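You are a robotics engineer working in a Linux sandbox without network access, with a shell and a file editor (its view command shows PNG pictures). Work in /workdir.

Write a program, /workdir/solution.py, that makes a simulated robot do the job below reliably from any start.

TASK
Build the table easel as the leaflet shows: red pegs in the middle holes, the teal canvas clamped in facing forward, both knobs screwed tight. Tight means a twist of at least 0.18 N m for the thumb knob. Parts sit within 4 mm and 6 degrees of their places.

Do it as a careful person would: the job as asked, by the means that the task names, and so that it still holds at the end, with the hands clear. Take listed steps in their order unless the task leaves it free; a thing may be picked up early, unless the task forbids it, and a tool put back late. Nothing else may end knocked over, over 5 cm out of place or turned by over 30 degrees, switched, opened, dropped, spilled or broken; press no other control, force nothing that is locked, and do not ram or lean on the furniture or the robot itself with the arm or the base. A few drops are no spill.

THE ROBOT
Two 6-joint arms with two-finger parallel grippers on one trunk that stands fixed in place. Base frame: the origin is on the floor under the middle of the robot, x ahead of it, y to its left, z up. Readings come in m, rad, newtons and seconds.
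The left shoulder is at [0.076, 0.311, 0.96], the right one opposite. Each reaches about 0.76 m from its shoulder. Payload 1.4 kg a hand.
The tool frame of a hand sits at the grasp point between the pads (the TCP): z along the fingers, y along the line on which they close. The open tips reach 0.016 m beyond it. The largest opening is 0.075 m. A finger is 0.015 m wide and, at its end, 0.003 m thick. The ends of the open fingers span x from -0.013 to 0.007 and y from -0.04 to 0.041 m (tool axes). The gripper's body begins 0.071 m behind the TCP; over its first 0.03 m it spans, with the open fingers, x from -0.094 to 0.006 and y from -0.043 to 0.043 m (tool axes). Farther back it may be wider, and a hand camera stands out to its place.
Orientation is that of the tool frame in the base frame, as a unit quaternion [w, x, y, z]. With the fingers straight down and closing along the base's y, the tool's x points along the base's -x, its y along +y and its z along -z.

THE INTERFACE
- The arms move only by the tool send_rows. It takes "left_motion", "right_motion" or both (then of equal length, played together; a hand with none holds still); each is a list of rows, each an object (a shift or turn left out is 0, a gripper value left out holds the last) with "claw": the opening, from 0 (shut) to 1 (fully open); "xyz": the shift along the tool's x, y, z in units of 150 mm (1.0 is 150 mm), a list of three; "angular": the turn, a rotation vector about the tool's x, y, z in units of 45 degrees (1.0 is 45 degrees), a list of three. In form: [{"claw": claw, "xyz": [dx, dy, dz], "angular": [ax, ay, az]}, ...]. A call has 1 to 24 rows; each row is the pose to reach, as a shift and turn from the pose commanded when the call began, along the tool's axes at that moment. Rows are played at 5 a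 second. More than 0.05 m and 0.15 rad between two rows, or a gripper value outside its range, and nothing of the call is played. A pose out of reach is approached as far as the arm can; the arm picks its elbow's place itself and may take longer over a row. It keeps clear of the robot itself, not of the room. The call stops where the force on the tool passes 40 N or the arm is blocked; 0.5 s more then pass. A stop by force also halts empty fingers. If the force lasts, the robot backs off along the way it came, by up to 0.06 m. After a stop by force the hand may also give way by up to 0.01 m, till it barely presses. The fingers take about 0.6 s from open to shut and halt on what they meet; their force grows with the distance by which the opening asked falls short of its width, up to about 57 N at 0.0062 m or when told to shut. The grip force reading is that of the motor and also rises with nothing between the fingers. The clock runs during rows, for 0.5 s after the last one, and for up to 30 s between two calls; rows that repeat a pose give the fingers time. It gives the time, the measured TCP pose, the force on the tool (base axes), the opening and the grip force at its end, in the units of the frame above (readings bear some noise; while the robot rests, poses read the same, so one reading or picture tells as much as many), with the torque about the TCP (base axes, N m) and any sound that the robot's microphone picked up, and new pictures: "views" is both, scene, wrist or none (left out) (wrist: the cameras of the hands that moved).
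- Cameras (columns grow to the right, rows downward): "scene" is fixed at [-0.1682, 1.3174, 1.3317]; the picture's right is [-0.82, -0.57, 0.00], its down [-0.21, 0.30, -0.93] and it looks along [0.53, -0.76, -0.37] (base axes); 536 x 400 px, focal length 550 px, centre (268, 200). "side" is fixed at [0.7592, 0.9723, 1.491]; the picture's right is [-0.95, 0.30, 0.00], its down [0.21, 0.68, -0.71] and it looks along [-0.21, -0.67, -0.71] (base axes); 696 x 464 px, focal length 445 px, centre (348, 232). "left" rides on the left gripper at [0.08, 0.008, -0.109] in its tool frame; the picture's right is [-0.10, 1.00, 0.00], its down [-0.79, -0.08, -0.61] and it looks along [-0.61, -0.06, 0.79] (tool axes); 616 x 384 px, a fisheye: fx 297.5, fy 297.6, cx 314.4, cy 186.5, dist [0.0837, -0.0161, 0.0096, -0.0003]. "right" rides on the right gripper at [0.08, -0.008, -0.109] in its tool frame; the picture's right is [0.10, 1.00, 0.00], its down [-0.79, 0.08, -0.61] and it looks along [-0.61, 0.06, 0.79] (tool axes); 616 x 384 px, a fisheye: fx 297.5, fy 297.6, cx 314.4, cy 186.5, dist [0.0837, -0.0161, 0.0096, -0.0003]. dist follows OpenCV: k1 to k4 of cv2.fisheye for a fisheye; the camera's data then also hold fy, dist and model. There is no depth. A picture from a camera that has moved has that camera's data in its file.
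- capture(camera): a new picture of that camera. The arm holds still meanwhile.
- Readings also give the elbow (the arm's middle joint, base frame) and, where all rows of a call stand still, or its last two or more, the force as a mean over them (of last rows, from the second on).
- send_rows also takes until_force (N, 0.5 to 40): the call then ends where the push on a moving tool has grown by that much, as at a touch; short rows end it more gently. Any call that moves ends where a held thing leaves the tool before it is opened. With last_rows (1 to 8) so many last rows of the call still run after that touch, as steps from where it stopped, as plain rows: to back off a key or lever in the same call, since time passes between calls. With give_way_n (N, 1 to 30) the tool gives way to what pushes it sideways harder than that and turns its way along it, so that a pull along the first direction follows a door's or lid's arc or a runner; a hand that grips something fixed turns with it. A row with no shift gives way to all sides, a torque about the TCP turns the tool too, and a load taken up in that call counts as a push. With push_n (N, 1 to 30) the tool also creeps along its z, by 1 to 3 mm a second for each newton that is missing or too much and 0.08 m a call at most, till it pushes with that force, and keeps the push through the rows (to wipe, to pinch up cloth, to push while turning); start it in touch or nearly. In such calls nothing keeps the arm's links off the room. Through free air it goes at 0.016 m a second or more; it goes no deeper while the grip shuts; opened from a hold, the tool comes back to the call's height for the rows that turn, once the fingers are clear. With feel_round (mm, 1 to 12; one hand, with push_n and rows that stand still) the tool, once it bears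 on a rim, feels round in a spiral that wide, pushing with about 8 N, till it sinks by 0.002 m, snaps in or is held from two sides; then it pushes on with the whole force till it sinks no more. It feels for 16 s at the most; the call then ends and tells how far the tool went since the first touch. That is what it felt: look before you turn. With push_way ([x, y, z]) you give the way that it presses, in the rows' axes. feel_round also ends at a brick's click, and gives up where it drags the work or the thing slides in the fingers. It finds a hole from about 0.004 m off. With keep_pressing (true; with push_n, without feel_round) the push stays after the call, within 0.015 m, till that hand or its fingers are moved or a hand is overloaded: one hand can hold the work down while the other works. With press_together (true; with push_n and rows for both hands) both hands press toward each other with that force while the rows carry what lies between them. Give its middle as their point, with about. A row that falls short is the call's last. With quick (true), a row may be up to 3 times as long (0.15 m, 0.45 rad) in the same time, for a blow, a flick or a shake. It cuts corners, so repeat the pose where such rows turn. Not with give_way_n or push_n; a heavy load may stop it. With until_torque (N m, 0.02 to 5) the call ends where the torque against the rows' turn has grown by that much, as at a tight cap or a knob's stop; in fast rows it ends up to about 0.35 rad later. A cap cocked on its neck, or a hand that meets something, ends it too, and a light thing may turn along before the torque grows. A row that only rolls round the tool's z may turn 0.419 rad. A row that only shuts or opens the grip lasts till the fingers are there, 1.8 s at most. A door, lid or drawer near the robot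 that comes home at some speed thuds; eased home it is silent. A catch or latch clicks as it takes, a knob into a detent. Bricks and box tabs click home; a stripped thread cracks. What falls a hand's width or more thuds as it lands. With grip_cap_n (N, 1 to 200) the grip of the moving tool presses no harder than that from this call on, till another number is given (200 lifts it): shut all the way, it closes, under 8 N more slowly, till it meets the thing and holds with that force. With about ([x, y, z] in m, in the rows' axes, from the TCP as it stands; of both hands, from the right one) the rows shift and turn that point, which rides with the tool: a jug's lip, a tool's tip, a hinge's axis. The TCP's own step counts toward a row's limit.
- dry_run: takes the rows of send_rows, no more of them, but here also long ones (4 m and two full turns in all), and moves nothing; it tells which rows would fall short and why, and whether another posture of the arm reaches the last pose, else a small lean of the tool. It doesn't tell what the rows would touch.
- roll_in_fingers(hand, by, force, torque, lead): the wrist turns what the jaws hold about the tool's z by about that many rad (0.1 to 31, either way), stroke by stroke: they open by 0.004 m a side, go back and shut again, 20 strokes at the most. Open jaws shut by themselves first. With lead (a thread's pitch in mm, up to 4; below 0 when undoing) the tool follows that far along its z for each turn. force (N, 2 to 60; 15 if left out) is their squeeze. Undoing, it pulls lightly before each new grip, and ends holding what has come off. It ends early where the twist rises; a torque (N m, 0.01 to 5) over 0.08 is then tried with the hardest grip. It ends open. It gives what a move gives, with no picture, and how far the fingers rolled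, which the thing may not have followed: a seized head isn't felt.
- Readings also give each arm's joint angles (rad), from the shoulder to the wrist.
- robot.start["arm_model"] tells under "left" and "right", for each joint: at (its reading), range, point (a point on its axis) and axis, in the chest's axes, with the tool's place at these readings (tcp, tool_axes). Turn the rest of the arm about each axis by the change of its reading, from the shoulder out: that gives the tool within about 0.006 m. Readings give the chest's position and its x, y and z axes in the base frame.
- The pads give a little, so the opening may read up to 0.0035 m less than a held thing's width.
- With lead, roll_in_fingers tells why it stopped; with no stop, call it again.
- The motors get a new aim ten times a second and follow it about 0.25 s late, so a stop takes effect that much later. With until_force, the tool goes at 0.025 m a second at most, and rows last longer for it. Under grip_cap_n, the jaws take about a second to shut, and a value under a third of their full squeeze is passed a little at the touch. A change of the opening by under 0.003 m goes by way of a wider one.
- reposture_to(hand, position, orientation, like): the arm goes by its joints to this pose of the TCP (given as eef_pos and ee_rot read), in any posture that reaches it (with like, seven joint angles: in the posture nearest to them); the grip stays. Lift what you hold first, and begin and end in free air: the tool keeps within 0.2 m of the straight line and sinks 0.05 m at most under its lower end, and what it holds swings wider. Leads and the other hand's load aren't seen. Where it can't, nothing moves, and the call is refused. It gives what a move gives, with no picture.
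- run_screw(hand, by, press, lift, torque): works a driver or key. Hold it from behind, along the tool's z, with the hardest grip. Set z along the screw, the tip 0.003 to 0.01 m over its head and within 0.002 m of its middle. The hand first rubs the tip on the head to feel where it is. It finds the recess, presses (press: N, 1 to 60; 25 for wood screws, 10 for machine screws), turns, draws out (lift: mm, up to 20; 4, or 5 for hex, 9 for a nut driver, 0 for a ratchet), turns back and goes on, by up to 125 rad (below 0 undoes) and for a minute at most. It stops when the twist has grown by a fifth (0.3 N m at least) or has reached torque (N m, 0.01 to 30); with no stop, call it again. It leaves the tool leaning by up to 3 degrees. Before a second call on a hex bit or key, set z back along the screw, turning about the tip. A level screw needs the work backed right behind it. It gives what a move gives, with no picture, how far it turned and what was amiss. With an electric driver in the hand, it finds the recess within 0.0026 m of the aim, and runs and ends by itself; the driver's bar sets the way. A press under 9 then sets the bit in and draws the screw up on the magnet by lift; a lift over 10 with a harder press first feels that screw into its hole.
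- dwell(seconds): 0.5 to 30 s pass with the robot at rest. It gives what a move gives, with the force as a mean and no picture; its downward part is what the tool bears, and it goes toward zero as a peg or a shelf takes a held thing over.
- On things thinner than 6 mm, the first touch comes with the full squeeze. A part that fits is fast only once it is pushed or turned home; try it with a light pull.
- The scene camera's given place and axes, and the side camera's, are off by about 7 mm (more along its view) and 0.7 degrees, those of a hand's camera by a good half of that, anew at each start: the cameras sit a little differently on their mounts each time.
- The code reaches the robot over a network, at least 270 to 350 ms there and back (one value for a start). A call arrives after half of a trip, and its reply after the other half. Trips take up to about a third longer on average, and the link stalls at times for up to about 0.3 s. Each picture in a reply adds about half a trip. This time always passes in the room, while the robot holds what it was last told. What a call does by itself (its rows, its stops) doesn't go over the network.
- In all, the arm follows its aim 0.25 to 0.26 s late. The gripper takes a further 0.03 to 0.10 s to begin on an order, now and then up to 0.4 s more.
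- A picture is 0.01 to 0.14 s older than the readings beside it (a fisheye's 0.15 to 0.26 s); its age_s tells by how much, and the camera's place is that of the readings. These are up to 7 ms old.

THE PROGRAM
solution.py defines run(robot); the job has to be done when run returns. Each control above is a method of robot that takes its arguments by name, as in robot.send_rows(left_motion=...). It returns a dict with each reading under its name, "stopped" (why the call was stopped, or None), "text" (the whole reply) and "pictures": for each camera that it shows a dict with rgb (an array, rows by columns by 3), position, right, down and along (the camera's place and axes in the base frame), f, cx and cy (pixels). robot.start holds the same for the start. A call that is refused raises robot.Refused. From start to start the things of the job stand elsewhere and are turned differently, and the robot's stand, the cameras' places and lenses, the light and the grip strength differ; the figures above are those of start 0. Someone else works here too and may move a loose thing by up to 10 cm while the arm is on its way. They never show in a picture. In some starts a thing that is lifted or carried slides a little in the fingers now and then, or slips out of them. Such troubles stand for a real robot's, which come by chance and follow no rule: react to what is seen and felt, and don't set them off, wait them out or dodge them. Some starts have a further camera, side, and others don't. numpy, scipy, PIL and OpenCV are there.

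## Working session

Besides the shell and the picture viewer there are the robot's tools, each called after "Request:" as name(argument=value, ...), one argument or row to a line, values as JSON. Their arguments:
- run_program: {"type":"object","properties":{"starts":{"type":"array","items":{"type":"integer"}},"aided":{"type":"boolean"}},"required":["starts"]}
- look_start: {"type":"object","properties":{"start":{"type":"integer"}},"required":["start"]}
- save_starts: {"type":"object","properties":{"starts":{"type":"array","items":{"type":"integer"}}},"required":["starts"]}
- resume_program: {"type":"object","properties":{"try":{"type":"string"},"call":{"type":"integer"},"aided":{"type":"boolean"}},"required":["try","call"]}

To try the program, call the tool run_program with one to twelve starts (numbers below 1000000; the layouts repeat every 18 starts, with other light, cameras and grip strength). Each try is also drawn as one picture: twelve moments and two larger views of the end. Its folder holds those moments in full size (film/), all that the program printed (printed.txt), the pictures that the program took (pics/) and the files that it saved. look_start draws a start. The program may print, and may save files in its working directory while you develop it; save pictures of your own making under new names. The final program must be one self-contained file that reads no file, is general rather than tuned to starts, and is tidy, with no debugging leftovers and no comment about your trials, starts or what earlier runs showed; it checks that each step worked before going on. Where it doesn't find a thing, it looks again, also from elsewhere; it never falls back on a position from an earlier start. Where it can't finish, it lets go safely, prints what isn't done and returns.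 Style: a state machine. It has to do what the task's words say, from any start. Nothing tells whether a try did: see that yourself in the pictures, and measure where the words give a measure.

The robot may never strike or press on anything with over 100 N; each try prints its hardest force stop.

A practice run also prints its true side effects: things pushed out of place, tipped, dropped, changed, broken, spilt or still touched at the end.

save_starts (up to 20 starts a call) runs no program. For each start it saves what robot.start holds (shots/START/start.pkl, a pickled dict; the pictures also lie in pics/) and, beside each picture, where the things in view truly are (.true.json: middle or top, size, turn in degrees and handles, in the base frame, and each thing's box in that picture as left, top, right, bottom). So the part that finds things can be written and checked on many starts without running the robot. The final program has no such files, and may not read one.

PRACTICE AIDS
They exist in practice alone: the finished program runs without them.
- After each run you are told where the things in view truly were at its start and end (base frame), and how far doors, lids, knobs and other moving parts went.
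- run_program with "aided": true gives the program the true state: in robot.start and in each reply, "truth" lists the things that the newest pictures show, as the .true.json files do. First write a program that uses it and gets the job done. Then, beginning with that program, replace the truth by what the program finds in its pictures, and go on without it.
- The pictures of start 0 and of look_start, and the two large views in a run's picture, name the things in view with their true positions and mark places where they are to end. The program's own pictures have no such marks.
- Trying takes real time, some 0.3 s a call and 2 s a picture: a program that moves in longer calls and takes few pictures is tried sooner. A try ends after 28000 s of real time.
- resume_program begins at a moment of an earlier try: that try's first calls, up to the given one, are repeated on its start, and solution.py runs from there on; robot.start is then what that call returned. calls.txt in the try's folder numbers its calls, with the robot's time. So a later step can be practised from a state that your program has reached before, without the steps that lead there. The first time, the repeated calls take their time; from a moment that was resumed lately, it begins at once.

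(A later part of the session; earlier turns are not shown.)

```bash
cd /workdir && cat src/n_job.py
```

```text
from m_pushing import *

# ---------------------------------------------------------------- the job, as a state machine

MOST_TROUBLES, MOST_STEPS, MOST_PUSHES = 9, 40, 12
SHIFT_ALLOWED = 0.0028
TURN_ALLOWED = {"upright": rad(4), "ledge": rad(6), "canvas": rad(3.5), "clamp": rad(4), "rail": rad(4)}


def fitting_of(hands, body, place):
    manner = Pressing if place.covered else {"canvas": Leaning, "knob": Screwing}.get(place.kind, Fitting)
    return manner(hands, body, place)


class State(enum.Enum):
    """Each state is the method of Job with its name, and returns the next state."""
    SURVEY = "find all things on the table"
    CHOOSE = "decide what is to be done next"
    SEARCH = "look for a thing that is not where it was"
    SWEEP = "push a part to where a hand can take it"
    ARRANGE = "slide the easel to where the hands can work on it"
    CLEAR = "move a part out of the way"
    FETCH = "pick up the next part"
    PUT_DOWN = "put a held part back on the table"
    FIT = "put the held part into its place"
    CHECK = "see whether the part is home, and push it home if not"
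    TIGHTEN = "screw a knob tight"
    TIDY = "push a block back to where it stood"
    INSPECT = "look the finished easel over"
    RECOVER = "get the hands free after a trouble"
    LEAVE = "let go, take the hands away and report"
    DONE = "done"


class Job:
    def __init__(self, robot):
        self.robot, self.hands = robot, Hands(robot)
        self.belief, self.planner, self.arms = self.hands.belief, self.hands.planner, self.hands.arms
        self.steps = leaflet_steps()
        self.places = sum(self.steps, [])
        self.place, self.hold, self.fitting, self.obstacle = self.places[0], None, None, None
        self.shunned, self.keep_out, self.goal, self.arranged = [], [], None, False
        self.views = []
        self.count = collections.Counter()

    def run(self):
        state = State.SURVEY
        while state is not State.DONE:
            self.count["steps", self.place] += 1
            self.note(state)  #D
            try:
                state = getattr(self, state.name.lower())()
            except Exception as trouble:
                print(f"Trouble while trying to {state.value}: {trouble}")
                self.explain(trouble)  #D
                self.count["troubles", self.place] += 1
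                state = State.LEAVE if self.worn_out() else State.RECOVER

    def worn_out(self):
        return (self.count["troubles", self.place] > MOST_TROUBLES
                or self.count["steps", self.place] > MOST_STEPS * (1 + (self.place is self.places[0])))

    # ---- what is known

    def held(self):
        return next((body for body in self.belief.bodies if isinstance(body.parent, Arm)), None)

    def lost(self):
        return [body for body in self.belief.bodies
                if body.missed >= LOST and body.kind != "leaflet" and body is not self.held()]

    def loose(self, kind):
        return [body for body in self.belief.all(kind) if body.parent is None]

    def loose_parts(self, without):
        return [body for body in self.planner.movable(without) if body.kind != "foot"]

    def open_places(self):
        """The places of the leaflet's current step that are still to be done."""
        return next(filter(None, ([place for place in step if not place.done] for step in self.steps)), [])

    def is_home(self, place):
        offset, angle = misplacement(place.body, place)
        print("  misplacement", place.kind, offset * 1e3, "%.1f" % np.degrees(angle))  #D
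        away = norm(np.maximum(offset, (-1, -1, 0))) - 0.0004 if place.kind == "canvas" else offset[2]
        return away < SHIFT_ALLOWED and angle < TURN_ALLOWED.get(place.kind, rad(12)) and not is_astray(place.body, place)

    def work_on(self, body):
        self.fitting = fitting_of(self.hands, body, self.place)
        return self.fitting

    def gone_by_then(self, body):
        """What will be out of the way, or can be moved away, when the body's turn comes."""
        later = body.kind in ("clamp", "rail", "knob", "cup")
        return self.planner.movable(body) + self.belief.all("canvas") * later

    def out_of_reach(self):
        """The parts that no hand can pick up where they lie; for those being pushed, at ease."""
        kinds = ("canvas", "peg", "ledge", "clamp", "rail", "knob", "cup") if self.loose("upright") else [self.place.kind]
        return [body for kind in kinds for body in self.loose(kind)
                if best_worth(self.planner.all_picks(body, self.gone_by_then(body)))
                < (0.6 if 0 < self.count["pushes", body] < 8 else 0.35)]

    def strayed_blocks(self):
        return [block for block in self.belief.bodies if "block" in block.kind
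                and homeness(block, block.pose) < 0 and not self.belief.riders(block)]

    # ---- looking

    def first_views(self):
        hands, views = self.hands, []
        if hands.reply is self.robot.start:
            views = [View(self.arms, hand, self.robot.start["pictures"][hand]) for hand in HANDS]
        for view in views:
            self.belief.seat_camera(view)
        for arm in list(self.arms.values())[::-1]:
            hands.park(hands.other(arm))
            for posture in SURVEY[arm.hand]:
                hands.travel(arm, rad(posture))
                views.append(hands.picture(arm))
        return views

    def survey(self):
        hands, belief = self.hands, self.belief
        views = self.views = self.views or self.first_views()
        belief.bodies = []
        for _ in range(3):
            missing = take_stock(belief, views)
            hands.read(hands.reply)
            if not set(missing) - {"leaflet", "peg block"}:
                for body in belief.bodies:
                    body.home = body.pose
                self.count["surveyed"] += 1
                self.views = []
                return State.CHOOSE
            suspects = hints(belief, views, missing)
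            hands.read(hands.reply)
            views += hands.cover(suspects, 2)
            views += hands.cover(table_points(belief, WHOLE_TABLE), 3, views)
        raise Trouble("not found: " + ", ".join(missing))

    def search(self):
        hands, belief = self.hands, self.belief
        body = max(self.lost(), key=lambda b: (b.kind == "foot", b.shape.radius))
        place = next((p for p in self.places if p.body is body), None)
        near = norm(body.middle - self.seat(self.place)[:3, 3]) < 0.25
        if not place and not self.place.body and body.kind == self.place.kind and near:
            place = self.place
        views = []
        if place:
            arm = min(self.arms.values(), key=lambda a: norm(body.middle - arm_base(a.hand)))
            views = hands.views_of(arm, [belief.foot, body], self.seat(place)[:3, 3])
        x, y, _ = body.middle
        for region in ((x - 0.15, x + 0.15, y - 0.15, y + 0.15), WHOLE_TABLE):
            views += hands.cover(table_points(belief, region), 3 if region is not WHOLE_TABLE else 8, views)
            margin = body.shape.radius * vec(-1, 1, -1, 1)
            found = find_again(belief, views, body, region + margin, place)
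            hands.read(hands.reply)
            if found:
                break
        print("  search", body.kind, found, body.middle * 1e3, "on easel" * (body.parent is belief.foot), tr(hands.robot.last, body.kind))  #D
        body.missed = self.count["swept", self.place] = 0
        if place:
            place.body, place.done = body if body.parent is belief.foot else None, place.done and body.parent is belief.foot
        if not found and body.kind == self.place.kind:
            raise Trouble(f"the {body.kind} is nowhere to be seen")
        return State.CHOOSE

    # ---- deciding

    def seat(self, place):
        return self.belief.foot.pose @ place.local

    def choose(self):
        if not self.count["surveyed"]:
            return State.SURVEY
        if self.worn_out():
            return State.LEAVE
        if self.lost():
            return State.SEARCH
        for place in self.places:
            if place.kind == "canvas" and place.done and not self.is_home(place) and self.count["reseated", place] < 4:
                place.done = False
        places = self.open_places()
        if places and self.place not in places:
            self.place, self.shunned = places[0], []
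        unswept = places and not self.place.body and not self.count["swept", self.place]
        if self.held() and not (unswept and self.held().kind == "upright"):
            return State.PUT_DOWN
        if unswept:
            return State.SWEEP
        if places and self.place.body:
            return State.TIGHTEN if self.place.kind == "knob" else State.CHECK
        if self.strayed_blocks() and self.count["tidied"] < 8:
            return State.TIDY
        return State.FETCH if places else State.INSPECT

    # ---- getting parts and easel within reach

    def sweep(self):
        stick, far = self.held(), self.out_of_reach()
        print("  far", [(b.kind, b.middle * 1e3) for b in far])  #D
        held = [[Pusher(stick.parent, self.hands.as_held(stick).grasp)]] if stick else []
        sticks = [[Pusher(arm, grasp) for grasp in STICK_GRASPS] for arm in self.arms.values() if self.loose("upright")]
        fingers = [[Pusher(arm)] for arm in self.arms.values()]
        for sets, lenient in itertools.product((held, sticks, fingers), (False, True)):
            tasks = itertools.product(sets, [body for body in far if self.count["pushes", body] < MOST_PUSHES])
            for pushers, body in sorted(tasks, key=lambda task: self.awkwardness(task[0][0].arm, task[1])):
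                pushes = self.freeing_push(body, pushers, lenient)
                uses = [Hold(push.arm, push.pusher.grasp, np.eye(4), max(push.worth, 0) + 0.4)
                        for push in sorted(pushes, key=lambda push: -push.worth) if push.pusher.grasp]
                if not pushes:
                    continue
                if sets is held or sets is fingers and not stick:
                    pushes[0].make(self.hands)
                elif stick:
                    self.put_away(stick, uses)
                elif not self.take(self.loose("upright"), uses, STICK_GRASPS):
                    continue
                self.count["pushes", body] += 1
                return State.CHOOSE
        self.count["swept", self.place] += 1
        return State.CHOOSE

    def awkwardness(self, arm, body):
        """How far the arm has to reach to push the body; the arm on the uprights' side gets a start."""
        stick = min((norm(b.middle - arm_base(arm.hand)) for b in self.loose("upright")), default=0.0)
        nearest = min(norm(body.middle - arm_base(hand)) for hand in HANDS)
        return norm(body.middle - arm_base(arm.hand)) - nearest + 0.04 * stick

    def freeing_push(self, body, pushers, lenient):
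        """A push toward where the body can be picked up; if lenient, once other parts are gone."""
        belief = self.belief
        pushed = belief.all("canvas block")[0] if body.kind == "canvas" else body
        offset = inv(pushed.pose) @ body.pose
        gone = [b for b in self.gone_by_then(body) if lenient or b.kind in ("canvas", "upright", "ledge")]
        obstacles = belief.placed([body, pushed, *gone, *self.arms.values()])
        if pushed is body and not lenient:
            obstacles += [(block.shape, block.pose @ turn(EZ, s * SKEWS[-1]))
                          for block in belief.all("canvas block") for s in BOTH]

        def worth_at(poses):
            worth = pick_worth(body.kind, poses @ offset, obstacles, 0.01 if pushed is body else 0.004)
            return worth if pushed is body else np.where(worth > 0, 2 + worth + 2 * homeness(pushed, poses), -1)

        return next_push(belief, pushed, pushers, worth_at, 6 if lenient else 3)

    def take(self, bodies, uses, more=()):
        """Pick one of the bodies up with one of these holds, or else put it where that can be
        done. Tells whether either was possible."""
        planner = self.planner
        picks = {body: self.good_picks(body) + (planner.picks(body, body.pose, choices=more) if more else [])
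                 for body in bodies}
        options = [(*pair, None, body) for body in bodies for pair in planner.pairs(picks[body], uses)[:1]]
        if max((option[0] for option in options), default=0) < 0.8:
            for body in bodies:
                stop = picks[body] and not self.direct(body.kind) and planner.stopover(body, picks[body], uses)
                if stop:
                    options.append((stop[0] - 0.2 - 0.3 * self.count["stops", body], *stop[1:], body))
        if not options:
            return False
        worth, hold, spot, body = max(options, key=lambda option: option[0])
        print("  take", body.kind, "%.2f" % worth, hold.arm.hand, (GRASPS[body.kind] + list(more)).index(hold.grasp), "skew %.0f" % np.degrees(hold.skew), "" if spot is None else spot[:3, 3] * 1e3)  #D
        self.pick(body, hold)
        if spot is not None:
            self.count["stops", body] += 1
            self.hands.set_down(body, spot)
        return True

    def good_picks(self, body, ignored=()):
        """The ways to pick the body up; of the canvas, at first only the gentlest."""
        picks = self.planner.all_picks(body, ignored)
        if body.kind == "canvas":
            best = best_worth(self.planner.all_picks(body, self.planner.movable(body)))
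            picks = [pick for pick in picks if pick.worth > best - 0.15 - 0.15 * self.count["troubles", self.place]]
        return picks

    def direct(self, kind):
        """Whether such a part should go to the easel without being set down on the way. The canvas
        should, as it could topple; each dead end calls for the other way."""
        return (self.count["dead ends", kind] + (kind == "canvas")) % 2 == 1

    def pick(self, body, hold):
        self.hold = body, hold.arm, hold.grasp
        self.hands.pick(body, hold)

    def put_away(self, body, uses):
        held = [self.hands.as_held(body)]
        stop = (uses and self.planner.stopover(body, held, uses)
                or self.planner.stopover(body, held, self.planner.any_hold(body.kind) + held))
        if not stop:
            raise Trouble(f"there is no spot on the table for the {body.kind}")
        self.hands.set_down(body, stop[2])

    def put_down(self):
        body = self.held()
        self.put_away(body, self.planner.fittings(body, self.place) if body.kind == self.place.kind else [])
        return State.CHOOSE

    def fetch(self):
        planner, bodies = self.planner, self.loose(self.place.kind)
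        if not any(self.good_picks(body, planner.movable(body)) for body in bodies):
            self.count["swept", self.place] = 0
            for body in bodies:
                self.count["pushes", body] //= 2
            raise Trouble(f"no hand reaches the {self.place.kind}")
        options = {place: planner.fittings(bodies[0], place) for place in self.open_places() if not place.body}
        if best_worth(options[self.place]) < 0.35 < max(map(best_worth, options.values())):
            self.place = max(options, key=lambda place: best_worth(options[place]))
        uses, arranged, self.arranged = options[self.place], self.arranged, False
        print("  fetch", self.place.kind, "%.2f" % best_worth(uses), arranged)  #D
        if not arranged and self.prospect(lenient=True) < 0:
            return State.ARRANGE
        if best_worth(uses) > 0.2 and self.take(bodies, uses):
            return State.FIT if self.held() else State.CHOOSE
        return self.unblock(bodies)

    def unblock(self, bodies):
        """Find what keeps the hands from picking up or from fitting a part, and have it moved."""
        planner, options = self.planner, []
        for body in bodies:
            picks = self.good_picks(body, planner.movable(body))
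            uses = planner.fittings(body, self.place, ignored=self.loose_parts(body))
            paths = pick_path(body.pose), fit_path(self.place, self.seat(self.place))
            ways = [(worth, pick, next(use for use in uses if (use.arm, use.grasp) == (pick.arm, pick.grasp)))
                    for worth, pick in planner.pairs(picks, uses)[:8]]
            if not self.direct(body.kind):
                ways += [(min(pick.worth, use.worth) - 0.2, pick, use) for pick in picks[:4] for use in uses[:2]]
            for worth, *holds in ways:
                blockers = [b for hold, path in zip(holds, paths) for b in planner.blockers(body, hold, path)
                            if b.kind != "foot" or path is paths[0]]
                if blockers:
                    zones = [swept_by(hold, path) for hold, path in zip(holds, paths)]
                    options.append((worth - 0.3 * len(blockers), blockers, zones))
        if not options:
            self.count["dead ends", self.place.kind] += 1
            raise Trouble(f"no hand can bring the {self.place.kind} to its place")
        _, blockers, zones = max(options, key=lambda option: option[0])
        self.obstacle, self.goal = min(blockers, key=lambda b: (b.kind != "foot", b.middle[0])), None
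        if self.obstacle.kind == "foot":
            self.keep_out = zones[0]
            return self.stand_elsewhere()
        self.keep_out = zones[0] + zones[1]
        return State.CLEAR

    def stand_elsewhere(self):
        self.shunned.append(self.belief.foot.pose)
        return State.ARRANGE

    def clear(self):
        body, planner = self.obstacle, self.planner
        picks = planner.all_picks(body)
        stop = picks and planner.stopover(body, picks, planner.any_hold(body.kind), self.keep_out)
        print("  clear", body.kind, stop and stop[2][:3, 3] * 1e3)  #D
        if not stop:
            self.shunned += [self.goal] if self.goal is not None else []
            raise Trouble(f"the {body.kind} is in the way and cannot be moved")
        self.pick(body, stop[1])
        self.hands.set_down(body, stop[2])
        return State.CHOOSE

    def prospect(self, lenient):
        """Above 0 if the current place can be worked on with the easel standing as it does;
        if lenient, once the loose parts are moved out of the way."""
        planner, place = self.planner, self.place
        body = place.body or self.loose(place.kind)[0]
        if place.kind == "knob":
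            stroke = Screwing(self.hands, body, place).best_stroke()
            if place.body or stroke.length < 1.6 * SHORTEST_STROKE:
                return stroke.length - 1.6 * SHORTEST_STROKE
        ignored = self.loose_parts(body) * lenient
        if place.body:
            return best_worth(fitting_of(self.hands, body, place).holds_in_place(ignored)) - 0.2
        uses = planner.fittings(body, place, ignored=ignored)
        if best_worth(uses) < 0.35:
            return best_worth(uses) - 0.35
        picks = [pick for body in self.loose(place.kind) for pick in self.good_picks(body, self.loose_parts(body))]
        if self.direct(place.kind):
            return max([worth for worth, _ in planner.pairs(picks, uses)] + [0]) - 0.35
        return best_worth(picks) - 0.25

    def reach(self, place, body):
        """How the stand of the easel suits this place, and the picking up of this body for it."""
        earlier = self.places[:self.places.index(place)]
        tools = fitting_tools(place, [p for p in self.places if p is not place and (p.body or p in earlier)])
        tools, zones = {arm: tools for arm in self.arms.values()}, {}
        picks = self.good_picks(body, self.planner.movable(body)) if body else []
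        for arm in tools if picks else []:
            if self.direct(place.kind):
                mine = [pick for pick in picks if pick.arm is arm and any(pick.grasp is t[0] for t in tools[arm])]
                tools[arm] = [tool for tool in tools[arm] if any(pick.grasp is tool[0] for pick in mine)]
                zones[arm] = mine and swept_by(mine[0], pick_path(body.pose))
            elif norm((body.middle - arm_base(picks[0].arm.hand))[:2]) > 0.58:
                zones[arm] = swept_by(picks[0], pick_path(body.pose))
        return Reach(tools, zones)

    def best_way(self, stands):
        """The way to a stand that suits the current place, if possible with nothing to move aside."""
        foot, options = self.belief.foot, []
        todo = [self.place] + [place for place in self.places if not place.done and place is not self.place]
        now, loose = foot.local, {kind: iter(sorted(self.loose(kind), key=lambda b: b.middle[0])) for kind in GRASPS}
        reaches = [self.reach(place, None if place.body else next(loose[place.kind], None)) for place in todo]
        keep_out, self.keep_out = self.keep_out * (self.obstacle is foot), []
        for way in itertools.islice(stands.ways(reaches, self.shunned, keep_out), 12):
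            foot.local = way[-1]
            try:
                merit = sum(self.prospect(lenient) > 0 for lenient in (True, False))
            finally:
                foot.local = now
            print("   way", len(way), way[-1][:2, 3] * 1e3, "%.0f" % np.degrees(yaw_of(way[-1])), merit, [b.kind for b in stands.in_the_way(way)])  #D
            if (merit or len(way) > 1) and can_slide(self.planner, foot, way):
                options.append((merit - 0.15 * len(options), way))
                if merit == 2:
                    break
        if not options:
            self.count["dead ends", self.place.kind] += 1
            raise Trouble("the easel cannot be slid to a better stand")
        return max(options, key=lambda option: option[0])[1]

    def arrange(self):
        foot, planner = self.belief.foot, self.planner
        stands = Stands(planner, foot)
        way = self.best_way(stands)
        self.goal, blockers = way[-1], stands.in_the_way(way)
        swept = [(shape, T @ local) for T in way[::2] + way[-1:] for shape, local in stands.easel]
        while len(way) > 1 and not blockers:
            found = sliding_hold(planner, foot, way)
            if not found:
                found = sliding_hold(planner, foot, way, planner.movable(foot))
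                blockers = found and planner.blockers(foot, found[0], pick_path(foot.pose) + way[:found[1]])
                if not blockers:
                    self.shunned.append(way[-1])
                    raise Trouble("no hand can slide the easel that way")
                swept += swept_by(found[0], way[:found[1]])
                break
            hold, count = found
            print("  slide", hold.arm.hand, GRASPS["foot"].index(hold.grasp), count, "of", len(way))  #D
            self.hold = foot, hold.arm, hold.grasp
            self.hands.slide(foot, hold, way[:count])
            distance, angle = apart(foot.pose, way[count - 1])
            if distance > 0.015 or angle > rad(10):
                return State.CHOOSE
            way = [foot.pose] + way[count:]
        if blockers:
            self.obstacle, self.keep_out = min(blockers, key=lambda b: b.middle[0]), swept
            return State.CLEAR
        self.arranged = True
        return State.CHOOSE

    # ---- building

    def fit(self):
        self.work_on(self.held()).install()
        return State.CHOOSE

    def finish(self, place):
        """Count the place as done. Work on the knobs and on the cups shakes the pegs, so these
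        are checked again after each of the two steps."""
        place.done, place.body.missed = True, 0
        if place.kind in ("knob", "cup") and all(p.done for p in self.places if p.kind == place.kind):
            for peg in (p for p in self.places if p.kind == "peg" and p.body):
                peg.done, peg.covered, peg.body.missed = False, True, 1

    def check(self):
        place, earlier = self.place, self.places[self.places.index(self.place) - 1]
        fitting = self.work_on(place.body)
        if place.body.missed or not self.is_home(place):
            fitting.look_over()
        if place.body.missed and not self.count["searched", place]:
            self.count["searched", place] += 1
            place.body.missed = LOST
        elif self.is_home(place) or self.count["reseated", place] >= 4:
            self.finish(place)
            if place.kind == "upright":
                self.belief.learn_seated(place.body, fitting.depth())
        elif place.kind != "clamp" or self.is_home(earlier) or self.count["reseated", earlier] >= 4:
            self.count["reseated", place] += 1
            try:
                fitting.reseat()
            except Unsuited:
                if self.prospect(lenient=False) < 0:
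                    return self.stand_elsewhere()
                raise
        return State.CHOOSE

    def tighten(self):
        try:
            self.work_on(self.place.body).tighten()
        except Unsuited:
            return self.stand_elsewhere()
        self.finish(self.place)
        return State.CHOOSE

    def tidy(self):
        block = self.strayed_blocks()[0]
        self.count["tidied"] += 1
        for arm in sorted(self.arms.values(), key=lambda a: norm(block.middle - arm_base(a.hand))):
            for push in next_push(self.belief, block, [Pusher(arm)], lambda poses: homeness(block, poses) - 0.1):
                push.make(self.hands)
                return State.CHOOSE
        return State.CHOOSE

    def inspect(self):
        belief = self.belief
        for arm in self.arms.values():
            self.hands.park(self.hands.other(arm))
            self.hands.views_of(arm, [belief.foot, belief.all("canvas")[0]], belief.all("canvas")[0].middle, 1)
        amiss = [place for place in self.places if not self.is_home(place) or place.body.missed >= LOST]
        self.count["inspections"] += 1
        if amiss and self.count["inspections"] < 3:
            for place in amiss:
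                place.done = False
            return State.CHOOSE
        return State.LEAVE

    # ---- when something has gone wrong, and at the end

    def recover(self):
        hands, belief, body, fitting = self.hands, self.belief, self.held(), self.fitting
        if self.hold:
            self.planner.failed[self.hold] += 1
        self.hold = self.fitting = None
        if body and body.parent.opening < 0.004:
            belief.put(body, None, laid_flat(body, body.pose), ON_TABLE)
            body.missed = LOST
        elif body and fitting and fitting.body is body and fitting.entered:
            fitting.release()
        elif body and fitting and fitting.body is body and fitting.at_entry():
            fitting.back_out(fitting.place.entry + HOVER)
        for arm in self.arms.values():
            if hands.room(arm).gaps(arm.q)[0] < 0.012:
                if not belief.held(arm):
                    hands.jaws_to(arm, opening_for(arm.opening, 0.005))
                hands.withdraw(arm)
        if fitting and fitting.body is self.held():
            self.count["retries", body] += 1
            if self.count["retries", body] % (4 if body.kind == "canvas" else 2):
                return State.FIT
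        return State.CHOOSE

    def leave(self):
        for step in (self.recover, lambda: self.held() and self.put_down(),
                     *(functools.partial(self.hands.park, arm) for arm in self.arms.values())):
            try:
                step()
            except Exception as trouble:
                print(f"Trouble while leaving: {trouble}")
        undone = [place.kind for place in self.places if not place.done or not self.is_home(place)]
        undone += [f"{block.kind} back in its place" for block in self.strayed_blocks()]
        print("Not done: " + ", ".join(undone) if undone else "The easel is built.")
        return State.DONE


def run(robot):
    Job(robot).run()
```

```bash
cd /workdir && ls runs | grep 025; cat runs/025_*148*/log.txt | cut -c1-220 | head -80
```

```text
025_start142
025_start143
025_start144
025_start145
025_start146
025_start147
025_start148
025_start151
025_start153
025_start155
025_start157
025_start158
== SURVEY upright 0 call 0 t 0 cpu 1
   cand foot 0.42 0.88 150 [ 356.0  288.0  740.0] -90.0
   cand foot 0.42 0.44 150 [ 356.0  288.0  740.0] 90.0
   cand foot 0.40 0.89 150 [ 356.0  308.0  740.0] -90.0
   cand foot 0.40 0.38 150 [ 356.0  308.0  740.0] 90.0
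   cand foot 0.31 0.43 150 [ 412.0  312.0  740.0] 90.0
   cand foot 0.31 0.89 150 [ 412.0  312.0  740.0] -90.0
   cand leaflet 0.34 0.17 440 [ 494.4 -336.0  740.0] -93.0
   cand leaflet 0.26 0.08 271 [ 328.0  309.5  740.0] 180.0
   cand leaflet 0.25 0.16 356 [ 462.7 -434.3  740.0] 177.0
   cand leaflet 0.34 0.02 432 [ 487.8 -365.3  740.0] -113.0
   cand leaflet 0.34 0.18 466 [ 492.5 -350.5  740.0] -102.0
   cand leaflet 0.34 0.15 440 [ 493.8 -321.3  740.0] -83.0
   cand leaflet 0.34 0.06 443 [ 490.5 -306.1  740.0] -73.0
   cand leaflet 0.26 0.05 262 [ 298.3  314.7  740.0] 160.0
   cand leaflet 0.26 0.08 267 [ 313.4  310.7  740.0] 170.0
   cand leaflet 0.26 0.19 225 [ 342.6  310.7  740.0] -170.0
   cand leaflet 0.26 0.17 185 [ 357.7  314.7  740.0] -160.0
   cand leaflet 0.25 0.04 356 [ 433.4 -427.3  740.0] 156.0
   cand leaflet 0.25 0.07 342 [ 448.2 -432.2  740.0] 167.0
   cand leaflet 0.25 0.16 371 [ 477.4 -434.0  740.0] -174.0
   cand leaflet 0.25 0.07 361 [ 492.7 -430.9  740.0] -163.0
   cand ledge 0.26 0.13 508 [ 276.0  -24.0  740.0] -95.0
   cand ledge 0.26 0.19 507 [ 276.0  -24.0  740.0] 85.0
   cand ledge 0.25 0.14 506 [ 256.0  -12.0  740.0] 85.0
   cand ledge 0.25 0.17 508 [ 256.0  -12.0  740.0] -95.0
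   cand ledge 0.20 0.12 541 [ 460.0 -136.0  740.0] 92.0
   cand ledge 0.20 0.11 520 [ 460.0 -136.0  740.0] -88.0
   cand ledge 0.26 0.06 479 [ 276.0  -24.0  740.0] -115.0
   cand ledge 0.26 0.07 496 [ 276.0  -24.0  740.0] 65.0
   cand ledge 0.26 0.07 505 [ 276.0  -24.0  740.0] -105.0
   cand ledge 0.26 0.19 504 [ 276.0  -24.0  740.0] 75.0
   cand ledge 0.26 0.07 504 [ 276.0  -24.0  740.0] -85.0
   cand ledge 0.26 0.09 505 [ 276.0  -24.0  740.0] 95.0
   cand ledge 0.26 0.05 515 [ 276.0  -24.0  740.0] -75.0
   cand ledge 0.26 0.05 501 [ 276.0  -24.0  740.0] 105.0
   cand ledge 0.25 0.06 500 [ 256.0  -12.0  740.0] 65.0
   cand ledge 0.25 0.05 493 [ 256.0  -12.0  740.0] -115.0
   cand ledge 0.25 0.08 495 [ 256.0  -12.0  740.0] 75.0
   cand ledge 0.25 0.13 503 [ 256.0  -12.0  740.0] -105.0
   cand ledge 0.25 0.09 494 [ 256.0  -12.0  740.0] 95.0
   cand ledge 0.25 0.10 522 [ 256.0  -12.0  740.0] -85.0
   cand ledge 0.25 0.06 463 [ 256.0  -12.0  740.0] 105.0
   cand ledge 0.25 0.06 479 [ 256.0  -12.0  740.0] -75.0
   cand ledge 0.20 0.05 514 [ 460.0 -136.0  740.0] 72.0
   cand ledge 0.20 0.05 503 [ 460.0 -136.0  740.0] -108.0
   cand ledge 0.20 0.12 541 [ 460.0 -136.0  740.0] 82.0
   cand ledge 0.20 0.06 518 [ 460.0 -136.0  740.0] -98.0
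   cand ledge 0.20 0.09 539 [ 460.0 -136.0  740.0] 101.0
   cand ledge 0.20 0.05 508 [ 460.0 -136.0  740.0] -79.0
   cand ledge 0.20 0.03 518 [ 460.0 -136.0  740.0] 112.0
   cand ledge 0.20 0.04 510 [ 460.0 -136.0  740.0] -68.0
   cand upright 0.49 0.42 336 [ 283.8  132.6  747.0] -7.0
   cand upright 0.49 0.46 345 [ 252.2 -132.6  747.0] 173.0
   cand upright 0.49 0.48 326 [ 279.8  108.6  747.0] -7.0
   cand upright 0.49 0.48 325 [ 248.2 -156.6  747.0] 173.0
   cand upright 0.48 0.43 304 [ 275.8   72.6  747.0] -7.0
   cand upright 0.48 0.41 304 [ 244.2 -192.6  747.0] 173.0
   cand upright 0.47 0.41 360 [ 256.2 -100.6  747.0] 173.0
   cand upright 0.47 0.35 350 [ 287.8  164.6  747.0] -7.0
   cand upright 0.24 0.00 0 [ 248.2 -156.6  747.0] 173.0
   cand upright 0.24 0.00 33 [ 279.8  108.6  747.0] -7.0
   cand upright 0.24 0.20 83 [ 275.8   76.6  747.0] -7.0
   cand upright 0.24 0.05 54 [ 244.2 -188.6  747.0] 173.0
   cand upright 0.23 0.00 80 [ 252.2 -132.6  747.0] 173.0
   cand upright 0.23 0.00 98 [ 283.8  132.6  747.0] -7.0
   cand upright 0.24 0.04 175 [ 203.7 -143.1  747.0] 153.0
   cand upright 0.24 0.03 192 [ 324.3   95.1  747.0] -27.0
   cand upright 0.24 0.18 86 [ 226.0 -152.0  747.0] 163.0
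   cand upright 0.24 0.19 85 [ 302.0  104.0  747.0] -17.0
   cand upright 0.24 0.32 79 [ 270.9 -157.3  747.0] -177.0
   cand upright 0.24 0.23 105 [ 257.1  109.3  747.0] 3.0
   cand upright 0.24 0.05 226 [ 294.6 -153.9  747.0] -167.0
   cand upright 0.24 0.04 210 [ 233.4  105.9  747.0] 13.0
   cand upright 0.24 0.05 162 [ 320.3   63.1  747.0] -27.0
   cand upright 0.24 0.05 163 [ 199.7 -175.1  747.0] 153.0
   cand upright 0.24 0.31 91 [ 298.0   72.0  747.0] -17.0
   cand upright 0.24 0.33 116 [ 222.0 -184.0  747.0] 163.0
   cand upright 0.24 0.26 101 [ 253.1   77.3  747.0] 3.0
   cand upright 0.24 0.24 119 [ 266.9 -189.3  747.0] -177.0
```

```bash
cd /workdir && cat src/g_survey.py src/ga_finding.py; cat sv.py
```

```text
from f_motion import *

# ---------------------------------------------------------------- looking

# Joint angles, in degrees, from which the hands' cameras see the whole table between them.
SURVEY = {
    "left": ((-26, 5, 92, 81, 1, 26), (-32, 40, 49, 80, 12, 22), (-17, 35, 61, 72, 6, -39),
             (15, 19, 91, 70, -10, 40), (22, 20, 76, 63, 11, -31), (38, 10, 88, 81, -7, -39)),
    "right": ((41, 21, 74, 78, 9, -31), (37, 42, 46, 80, -13, -32), (21, 24, 84, 66, 8, -72),
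              (3, 33, 65, 62, -5, 46), (12, 19, 77, 73, -20, -2), (6, -5, 102, 81, 0, 4)),
}
PARKED = vec(1.0, -0.05, 1.45, 1.2, 0, 0)


def parked(arm):
    return PARKED * vec(SIDE[arm.hand], 1, 1, 1, 1, 1)


def table_outline(belief, views):
    """The table's top as a flat solid, from where the pictures show its colour."""
    x, y = np.meshgrid(np.arange(0.1, 1.1, 0.005), np.arange(-0.8, 1.1, 0.005), indexing="ij")
    cells = np.dstack([x, y, np.full(x.shape, TABLE_Z)])
    green = np.zeros(x.shape, bool)
    for view in views:
        seen = apply(inv(belief.camera(view)), cells)
        pixels = view.project(seen)
        green |= (view.inside(pixels) & (np.linalg.norm(seen, axis=2) < 0.6)
                  & (sample(view.likeness(("table",)), pixels) > 0.6))
    labels, _ = ndimage.label(ndimage.binary_opening(green, iterations=2))
    top = cells[labels == 1 + np.argmax(np.bincount(labels.ravel())[1:])]
    top = top[ConvexHull(top[:, :2]).vertices]
    return Solid(np.vstack([top - EZ, top + EZ]))


def vantages(arm, point, room, distances, random, count=4000):
    """Clear postures from which the arm's camera looks at the point past its own fingers; first
    those from which nothing hides it."""
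    out = point - arm_base(arm.hand)
    R = (axis_turns(2, np.arctan2(out[1], out[0]) + random.uniform(-0.5, 0.5, count))
         @ axis_turns(1, -random.uniform(-0.1, 1.6, count))
         @ axis_turns(0, random.uniform(-0.9, 0.9, count))
         @ axis_turns(2, random.uniform(-1.8, 1.8, count)) @ TOOL_DOWN)
    rays = np.column_stack([random.uniform(-0.4, 0.4, count), random.uniform(-0.42, -0.18, count),
                            np.ones(count)])
    rays *= (random.uniform(*distances, count) / np.linalg.norm(rays, axis=1))[:, None]
    poses = np.tile(np.eye(4), (count, 1, 1))
    poses[:, :3, :3] = R
    poses[:, :3, 3] = point - np.einsum("nij,nj->ni", R, apply(arm.camera_in_tool(), rays))
    Q, spare = arm.solve(poses)
    Q, eyes = Q[spare > 0.08], poses[spare > 0.08, :3] @ arm.camera_in_tool()[:, 3]
    screens = [(shape, T) for shape, T in room.obstacles if shape.depth(apply(inv(T), point)) > 0.002]
    Q = Q[np.argsort(hidden(point, eyes, screens, 0.0), kind="stable")[:250]]
    return Q[room.gaps(Q) > TRAVEL_GAP] if len(Q) else Q


def shown(arm, q, points, placed):
    """How well the arm's camera would show each of these points on the table from a posture."""
    T = arm.tool(q)
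    camera = T @ arm.camera_in_tool()
    seen = apply(inv(camera), points)
    free = ~hidden(camera[:3, 3], points, placed + hand_shapes(arm.opening, T), 0.008)
    distance = np.linalg.norm(seen, axis=1)
    steep = (camera[2, 3] - TABLE_Z) / distance
    return arm.lens.inside(arm.lens.project(seen), 20) * free * np.minimum(0.42 * steep / distance, 1)


def best_vantages(belief, arm, other, points, bodies, room):
    """Postures for a look, first those whose picture would tell most about how the two bodies
    stand to each other at these points."""
    pivot = np.mean(points, axis=0)
    J = np.vstack([belief.jacobian(body, pivot) for body in bodies])
    prior = np.diag(np.tile(vec(4e-4, 4e-4, 4e-4, 4e-3, 4e-3, 4e-3) ** 2, 3))
    prior[:12, :12] += J @ belief.spread @ J.T
    prior[12:, 12:] *= 50
    between = np.vstack([lever(shift(*pivot), point)[:3] for point in points])
    between = np.hstack([between, -between, 0 * between])
    scored = []
    for q in vantages(arm, pivot, room, (0.11, 0.32), belief.random)[:30]:
        T = arm.tool(q)
        precision = np.linalg.inv(prior)
        for k, body in enumerate(bodies):
            others = ([(b.shape, b.pose) for b in belief.bodies if b is not body]
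                      + hand_shapes(arm.opening, T) + other.gripper())
            camera = T @ arm.camera_in_tool()
            shape, colours = body.looks_from(camera[:3, 3])
            outline = Outline(arm.lens, camera, shape, body.pose, pivot, others, [])
            A = np.zeros((len(outline.pixels), 18))
            A[:, 6 * k:6 * k + 6], A[:, 12:] = outline.jacobian, -outline.jacobian
            precision += A.T @ (A * outline.weight[:, None] * (0.003 if "linen" in colours else 0.3))
        scored.append((np.sqrt(np.trace(between @ np.linalg.inv(precision) @ between.T) / len(points))
                       + 1e-4 * joint_way(q, arm.q), q))
    return [q for _, q in sorted(scored, key=lambda pair: pair[0])]
# ---------------------------------------------------------------- finding things

WHOLE_TABLE = (0.16, 0.94, -0.56, 0.88)
INVENTORY = {"foot": 1, "leaflet": 1, "ledge": 1, "upright": 2, "clamp": 1, "canvas block": 1,
             "canvas": 1, "rail": 1, "peg block": 1, "peg": 2, "cup": 2, "knob": 2}
IN_GROOVE = shift(0, 0, 0.006)
ON_EASEL = vec(0.002, 0.002, 0.003, 0.02, 0.02, 0.015)

# The ways in which a thing may rest, each with the height at which its outline is plainest.
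RESTS = {kind: [(LYING[kind], height)] for kind, height in {
    "foot": 0.026, "leaflet": 0.0, "ledge": 0.0135, "upright": 0.0135, "canvas block": 0.0,
    "clamp": 0.0165, "rail": 0.0115, "peg block": 0.025, "peg": 0.007, "knob": 0.014, "cup": 0.02}.items()}
RESTS["peg"].append((shift(0, 0, 0.026), 0.036))
SEARCH_COLOURS = {**PAINT, **dict.fromkeys(("canvas block", "peg block", "clamp"), ("brown", "maroon"))}


def silhouette(view, camera, placed):
    """The pixels that these placed shapes cover."""
    mask = np.zeros(view.image.shape[:2], np.uint8)
    for shape, T in placed:
        for solid in shape.solids:
            points = apply(inv(camera) @ T, solid.wires)
            points = points[points[:, 2] > 0.005]
            if len(points) > 2:
                cv2.fillConvexPoly(mask, cv2.convexHull(np.round(view.project(points)).astype(np.int32)), 1)
    return cv2.dilate(mask, np.ones((5, 5), np.uint8))


def colour_map(belief, views, cells, colours, see_through=()):
    """How well the pictures show these colours at each cell, where no known thing is in the way."""
    total, weights = np.zeros((2,) + cells.shape[:2], np.float32)
    size, coarse = cells.shape[1::-1], cv2.resize(cells, None, fx=0.25, fy=0.25, interpolation=cv2.INTER_AREA)
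    for view in views:
        camera = belief.camera(view)
        seen = apply(inv(camera), coarse)
        pixels = cv2.resize(view.project(seen).astype(np.float32), size)
        known = [(b.shape, b.pose) for b in belief.bodies if b.kind not in see_through]
        free = 1 - silhouette(view, camera, known + view.hands(belief)).astype(np.float32)
        weight = cv2.resize((view.inside(view.project(seen), 6) / (seen ** 2).sum(2) ** 2).astype(np.float32), size)
        weight *= sample(free, pixels)
        total += weight * sample(view.likeness(colours), pixels)
        weights += weight
    return (total + 0.3) / (weights + 1)


def stencil(kind, rest, height, pixel):
    """A thing's outline from above as a filter: plus inside it, minus round it and in its holes.
    At height 0, only the front edge of its base is meant."""
    shape = SHAPES[kind]
    middle = apply(rest, shape.middle - (height == 0) * (shape.half[1] - 0.01) * EY) * vec(1, 1, 0)
    count = int(norm((rest[:2, :3] @ shape.half)) / pixel) + 7
    steps = np.arange(-count, count + 1) * pixel
    x, y = np.meshgrid(steps, steps, indexing="ij")
    points = apply(inv(rest), np.dstack([x, y, np.full(x.shape, height)]) + middle)
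    inside = shape.depth(points) < 0
    for outline, normal in shape.rims:
        if (rest[:3, :3] @ normal)[2] > 0.9:
            inside &= Solid(np.vstack([outline + 0.05 * normal, outline - 0.05 * normal])).depth(points) > 0
    front = points[..., 1] < shape.corners[:, 1].min() + (0.02 if height == 0 else 1)
    if height == 0:
        inside = front & (np.abs(points - shape.middle) < shape.half)[..., :2].all(-1)
    away = ndimage.distance_transform_edt(~ndimage.binary_fill_holes(inside)) * pixel
    around = ~inside & front & (away < 0.013) & ((away == 0) | (away > 0.0045))
    return np.float32(inside / inside.sum() - around / around.sum()), middle


def candidates(belief, views, kind, region):
    """The poses, likeliest first, at which the pictures' colours suggest such a thing."""
    shape, found = SHAPES[kind], []
    pixel = 0.004 if shape.radius > 0.06 else 0.002
    x, y = (np.arange(4 * int((high - low) / pixel / 4)) * pixel + low for low, high in (region[:2], region[2:]))
    x, y = np.meshgrid(x, y, indexing="ij")
    for rest, height in RESTS[kind]:
        cells = np.dstack([x, y, np.full(x.shape, TABLE_Z + height)])
        shown = colour_map(belief, views, cells, SEARCH_COLOURS[kind], ("peg block",) * (kind == "peg"))
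        kernel, middle = stencil(kind, rest, height, pixel)
        count = 1 if kind in ROUND and abs(rest[2, 2]) > 0.9 else 2 * int(max(1.6 * shape.radius / pixel, 12))
        scores, yaws = np.full(x.shape, -1.0), np.zeros(x.shape)
        for yaw in np.arange(count) * 2 * np.pi / count:
            spin = cv2.getRotationMatrix2D((len(kernel) // 2,) * 2, np.degrees(yaw), 1)
            score = cv2.filter2D(shown, -1, cv2.warpAffine(kernel, spin, kernel.shape))
            yaws[score > scores], scores = yaw, np.maximum(scores, score)
        if belief.table:
            scores[belief.table.depth(cells) > -0.005] = -1
        peaks = (scores > 0.2) & (scores == ndimage.maximum_filter(scores, 2 * int(0.012 / pixel) + 1))
        found += [(scores[i, j], flat(x[i, j], y[i, j], TABLE_Z, yaws[i, j]), shift(*-middle) @ rest)
                  for i, j in np.argwhere(peaks)]
    return sorted(found, key=lambda item: -item[0])


def rest_doubt(kind, T):
    tilt = 0.05 if kind == "leaflet" or kind == "peg" and T[2, 2] > 0.9 else 0.001
    size = SHAPES[kind].radius
    return vec(0.002 + 0.02 * size, 0.002 + 0.02 * size, 0.0002 + tilt / 30, tilt, tilt, 0.0018 / size + 0.02)


def best_views(belief, views, kind, T, count):
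    """The views that show most of such a thing at T."""
    def lines(view):
        camera = belief.camera(view)
        outline = Outline(view, camera, SHAPES[kind], T, T[:3, 3], belief.scenery(view), [])
        return outline.weight.sum()
    return sorted(views, key=lines, reverse=True)[:count]


def support(belief, views, kind, T, doubt):
    """How many lines of such a thing's outline at T the views bear out, and how many it has."""
    body = belief.suppose(kind, T, doubt)
    fits = [belief.fit(view, body) for view in views]
    return sum(fit.evidence for fit in fits), sum(fit.lines for fit in fits)


def find(belief, views, kind, region=WHOLE_TABLE):
    """The pose of one more thing of this kind that the views show on the table, or None."""
    if kind == "canvas":
        return find_canvas(belief, views)
    best, options = (0.0, None), candidates(belief, views, kind, region)[:4]
    for yaws in ([0], [-0.35, -0.17, 0.17, 0.35]):
        for score, spot, rest in options if best[1] is None else []:
            if score > 0.7 * options[0][0]:
                telling = best_views(belief, views, kind, spot @ rest, 3)
                flips = kind in ("foot", "ledge", "upright", "clamp") or kind == "peg" and rest[2, 2] < 0.9
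                for yaw, flip in itertools.product(yaws, (0, np.pi)[:1 + flips]):
                    T = spot @ turn(EZ, yaw + flip) @ rest
                    evidence, lines = support(belief, telling, kind, T, rest_doubt(kind, T))
                    quality = evidence / (lines + 3)
                    print("   cand", kind, "%.2f %.2f %d" % (score, quality, lines), T[:3, 3] * 1e3, np.degrees(yaw_of(T)).round())  #D
                    best = max(best, (quality * score ** 0.5 * (quality > 0.45), T), key=lambda item: item[0])
    return best[1]


def find_on_easel(belief, views, place, depths):
    """The pose at which the views show a part on its way into this place, or None."""
    seat, best = belief.foot.pose @ place.local, (FAIR_FIT, None)
    for depth in depths:
        T = seat @ shift(0, 0, depth)
        evidence, lines = support(belief, views, place.kind, T, ON_EASEL)
        print("   on easel", place.kind, "%.0f %.2f %d" % (depth * 1e3, evidence / (lines + 3), lines))  #D
        best = max(best, (evidence / (lines + 3), T), key=lambda item: item[0])
    return best[1]


def learn_from(belief, views, body):
    for view in views:
        fit = belief.fit(view, body)
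        if fit.good:
            belief.learn(fit)


def settle_on(belief, views, kind, T):
    """Add a thing at about T, and learn from all the views that show it."""
    order = best_views(belief, views, kind, T, len(views))
    learn_from(belief, order, belief.add(kind, T, rest_doubt(kind, T)))


def find_again(belief, views, body, region, place=None):
    """Put a lost body where the views show it: at this place of the easel, if one is given, or
    on the table. Tells whether they do."""
    with belief.lacking([body] + belief.riders(body)):
        depths = np.linspace(0, place.entry, 2 + int(place.entry / 0.006)) if place else []
        on_easel = place and find_on_easel(belief, views, place, depths)
        T = find(belief, views, body.kind, region) if on_easel is None else on_easel
    if T is None:
        return False
    if on_easel is None:
        belief.put(body, None, T, rest_doubt(body.kind, T))
    else:
        belief.put(body, belief.foot, T, ON_EASEL)
    learn_from(belief, best_views(belief, views, body.kind, T, len(views)), body)
    return True


def find_first_foot(belief, views):
    """Find the foot before the arms' errors are known: in the one picture that shows it best."""
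    scores = [(candidates(belief, [view], "foot", (0.2, 0.9, -0.3, 0.7)) + [(0,)])[0][0] for view in views]
    for k in np.argsort(scores)[::-1][:3]:
        T = find(belief, [views[k]], "foot")
        if T is not None:
            settle_on(belief, [views[k]], "foot", T)
            foot = belief.foot
            belief.loosen(foot, (0.02, 0.02, 0, 0, 0, 0.06))
            learn_from(belief, [views[k]] + [views[j] for j in np.argsort(scores)[::-1] if j != k], foot)
            return foot
    return None


def hints(belief, views, kinds):
    """Points on the table at which the views' colours suggest things of these kinds."""
    return np.array([spot[:3, 3] + 0.015 * EZ for kind in kinds if kind in RESTS
                     for _, spot, _ in candidates(belief, views, kind, WHOLE_TABLE)[:2]])


def find_canvas(belief, views):
    """The canvas stands in its block's groove; its teal face tells which way round."""
    best = 0.15, None
    x, z = np.meshgrid(np.linspace(-0.06, 0.06, 24), np.linspace(0.03, 0.09, 12))
    for block in belief.all("canvas block"):
        for T in (block.pose @ IN_GROOVE, block.pose @ turn(EZ, np.pi) @ IN_GROOVE):
            face = apply(T, np.dstack([x, np.full(x.shape, -0.008), z]))
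            facing = [view for view in views if apply(inv(T), belief.camera(view)[:3, 3])[1] < -0.03]
            teal = colour_map(belief, facing, face, ("teal",), ("canvas block",)).mean() * bool(facing)
            print("   teal", teal)  #D
            best = max(best, (teal, T), key=lambda item: item[0])
    return best[1]


def take_stock(belief, views):
    """Find in the views what is still missing of the inventory; tells which kinds remain missing.
    The knobs are found anew each time, as a cup seen from afar may pass for one."""
    belief.bodies = [body for body in belief.bodies if body.kind != "knob"]
    if not belief.all("foot") and not find_first_foot(belief, views):
        return list(INVENTORY)
    belief.table = table_outline(belief, views)
    for kind, count in INVENTORY.items():
        for _ in range(count - len(belief.all(kind))):
            T = find(belief, views, kind)
            if T is not None:
                settle_on(belief, views, kind, T)
    return [kind for kind, count in INVENTORY.items() if len(belief.all(kind)) < count]
exec(open("/workdir/dev.py").read())
def survey_data(run):
    L=load(run); st=L[0][2]; B=start_belief(st); th={(x['name'],tuple(x['centre'])):x for x in st.get('truth',[])}
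    V=[view_of(B,h,st['pictures'][h]) for h in HANDS]
    for name,kw,r in L[1:]:
        if name=='capture':
            h=kw['camera']; V.append(view_of(B,h,r['pictures'][h])); th.update({(x['name'],tuple(x['centre'])):x for x in r.get('truth',[])})
            if len(V)==14: break
        elif name=='send_rows':
            for h in HANDS: B.arms[h].q=inverse(h,meas(r,h))[0]
    return B,V,list(th.values()),st
RUNS=['018_start%d'%s for s in (19,20,21,22,23,25,26,28,30,31,32,33)]
def compare(B,th):
    F=[true_pose(x) for x in th if KIND[x['name']]=='foot'][0]; A=F@inv(B.all('foot')[0].pose); out=[]
    for x in th:
        k=KIND[x['name']]; T=true_pose(x); m=apply(T,SHAPES[k].middle)
        if not B.all(k): out.append('%s MISSING'%k); continue
        b=min(B.all(k),key=lambda b:norm(apply(A,b.middle)-m)); E=inv(T)@A@b.pose
        ang=np.degrees(np.arccos(np.clip(E[2,2],-1,1)) if k in ROUND else min(norm(rotvec(E@s)) for s in SPINS[k]))
        d=norm(apply(A,b.middle)-m)*1e3
        out.append('%s %.0f/%.0f%s'%(k[:3],d,ang,' <<<<' if d>10 or ang>10 else ''))
    return ' '.join(out)
import pickle
def layout(s,B):
    th,tb=pickle.load(open('/workdir/tmp/layouts.pkl','rb'))[s]
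    for x in th: B.add(KIND[x['name']],true_pose(x),ON_TABLE)
    if tb is None:
        tb=pickle.load(open('/workdir/tmp/layouts.pkl','rb'))[1][1]; led=B.all('ledge')[0].middle
        dx=min(apply(b.pose,b.shape.corners)[:,0].min() for b in B.bodies)-0.05-0.295; dx=np.clip(dx,-0.1,0.04); dy=B.all('foot')[0].pose[1,3]-0.16
        tb=tb+vec(dx,dy,0); B.add('leaflet',flat(0.77+dx,0.45+dy,TABLE_Z,-np.pi/2),ON_TABLE)
    B.table=Solid(tb); return B
def blank():
    return start_belief(pickle.load(open('/workdir/shots/0/start.pkl','rb')))
def plan_view(B,marks=(),px=500):
    im=np.full((int(0.85*px),int(1.5*px),3),255,np.uint8); f=lambda P:np.round(np.c_[(0.95-P[:,1])*px,(0.98-P[:,0])*px]).astype(np.int32)
    cv2.fillConvexPoly(im,cv2.convexHull(f(B.table.corners)),(200,230,200))
    col={'peg':(0,0,255),'knob':(0,0,0),'cup':(150,150,150),'canvas':(150,150,0),'clamp':(60,60,140),'leaflet':(220,220,220),'peg block':(40,80,120),'canvas block':(40,80,120)}
    for b in sorted(B.bodies,key=lambda b:b.middle[2]):
        for s in b.shape.solids: cv2.fillConvexPoly(im,cv2.convexHull(f(apply(b.pose,s.corners))),col.get(b.kind,(80,170,230)))
    for h in HANDS: cv2.circle(im,tuple(f(arm_base(h)[None])[0].tolist()),int(0.69*px),(255,0,0),1)
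    for b,t in marks: p=tuple(f(b.middle[None])[0].tolist()); cv2.circle(im,p,16,(255,0,255),2); cv2.putText(im,t,(p[0]+16,p[1]),0,0.5,(255,0,255))
    return im
```

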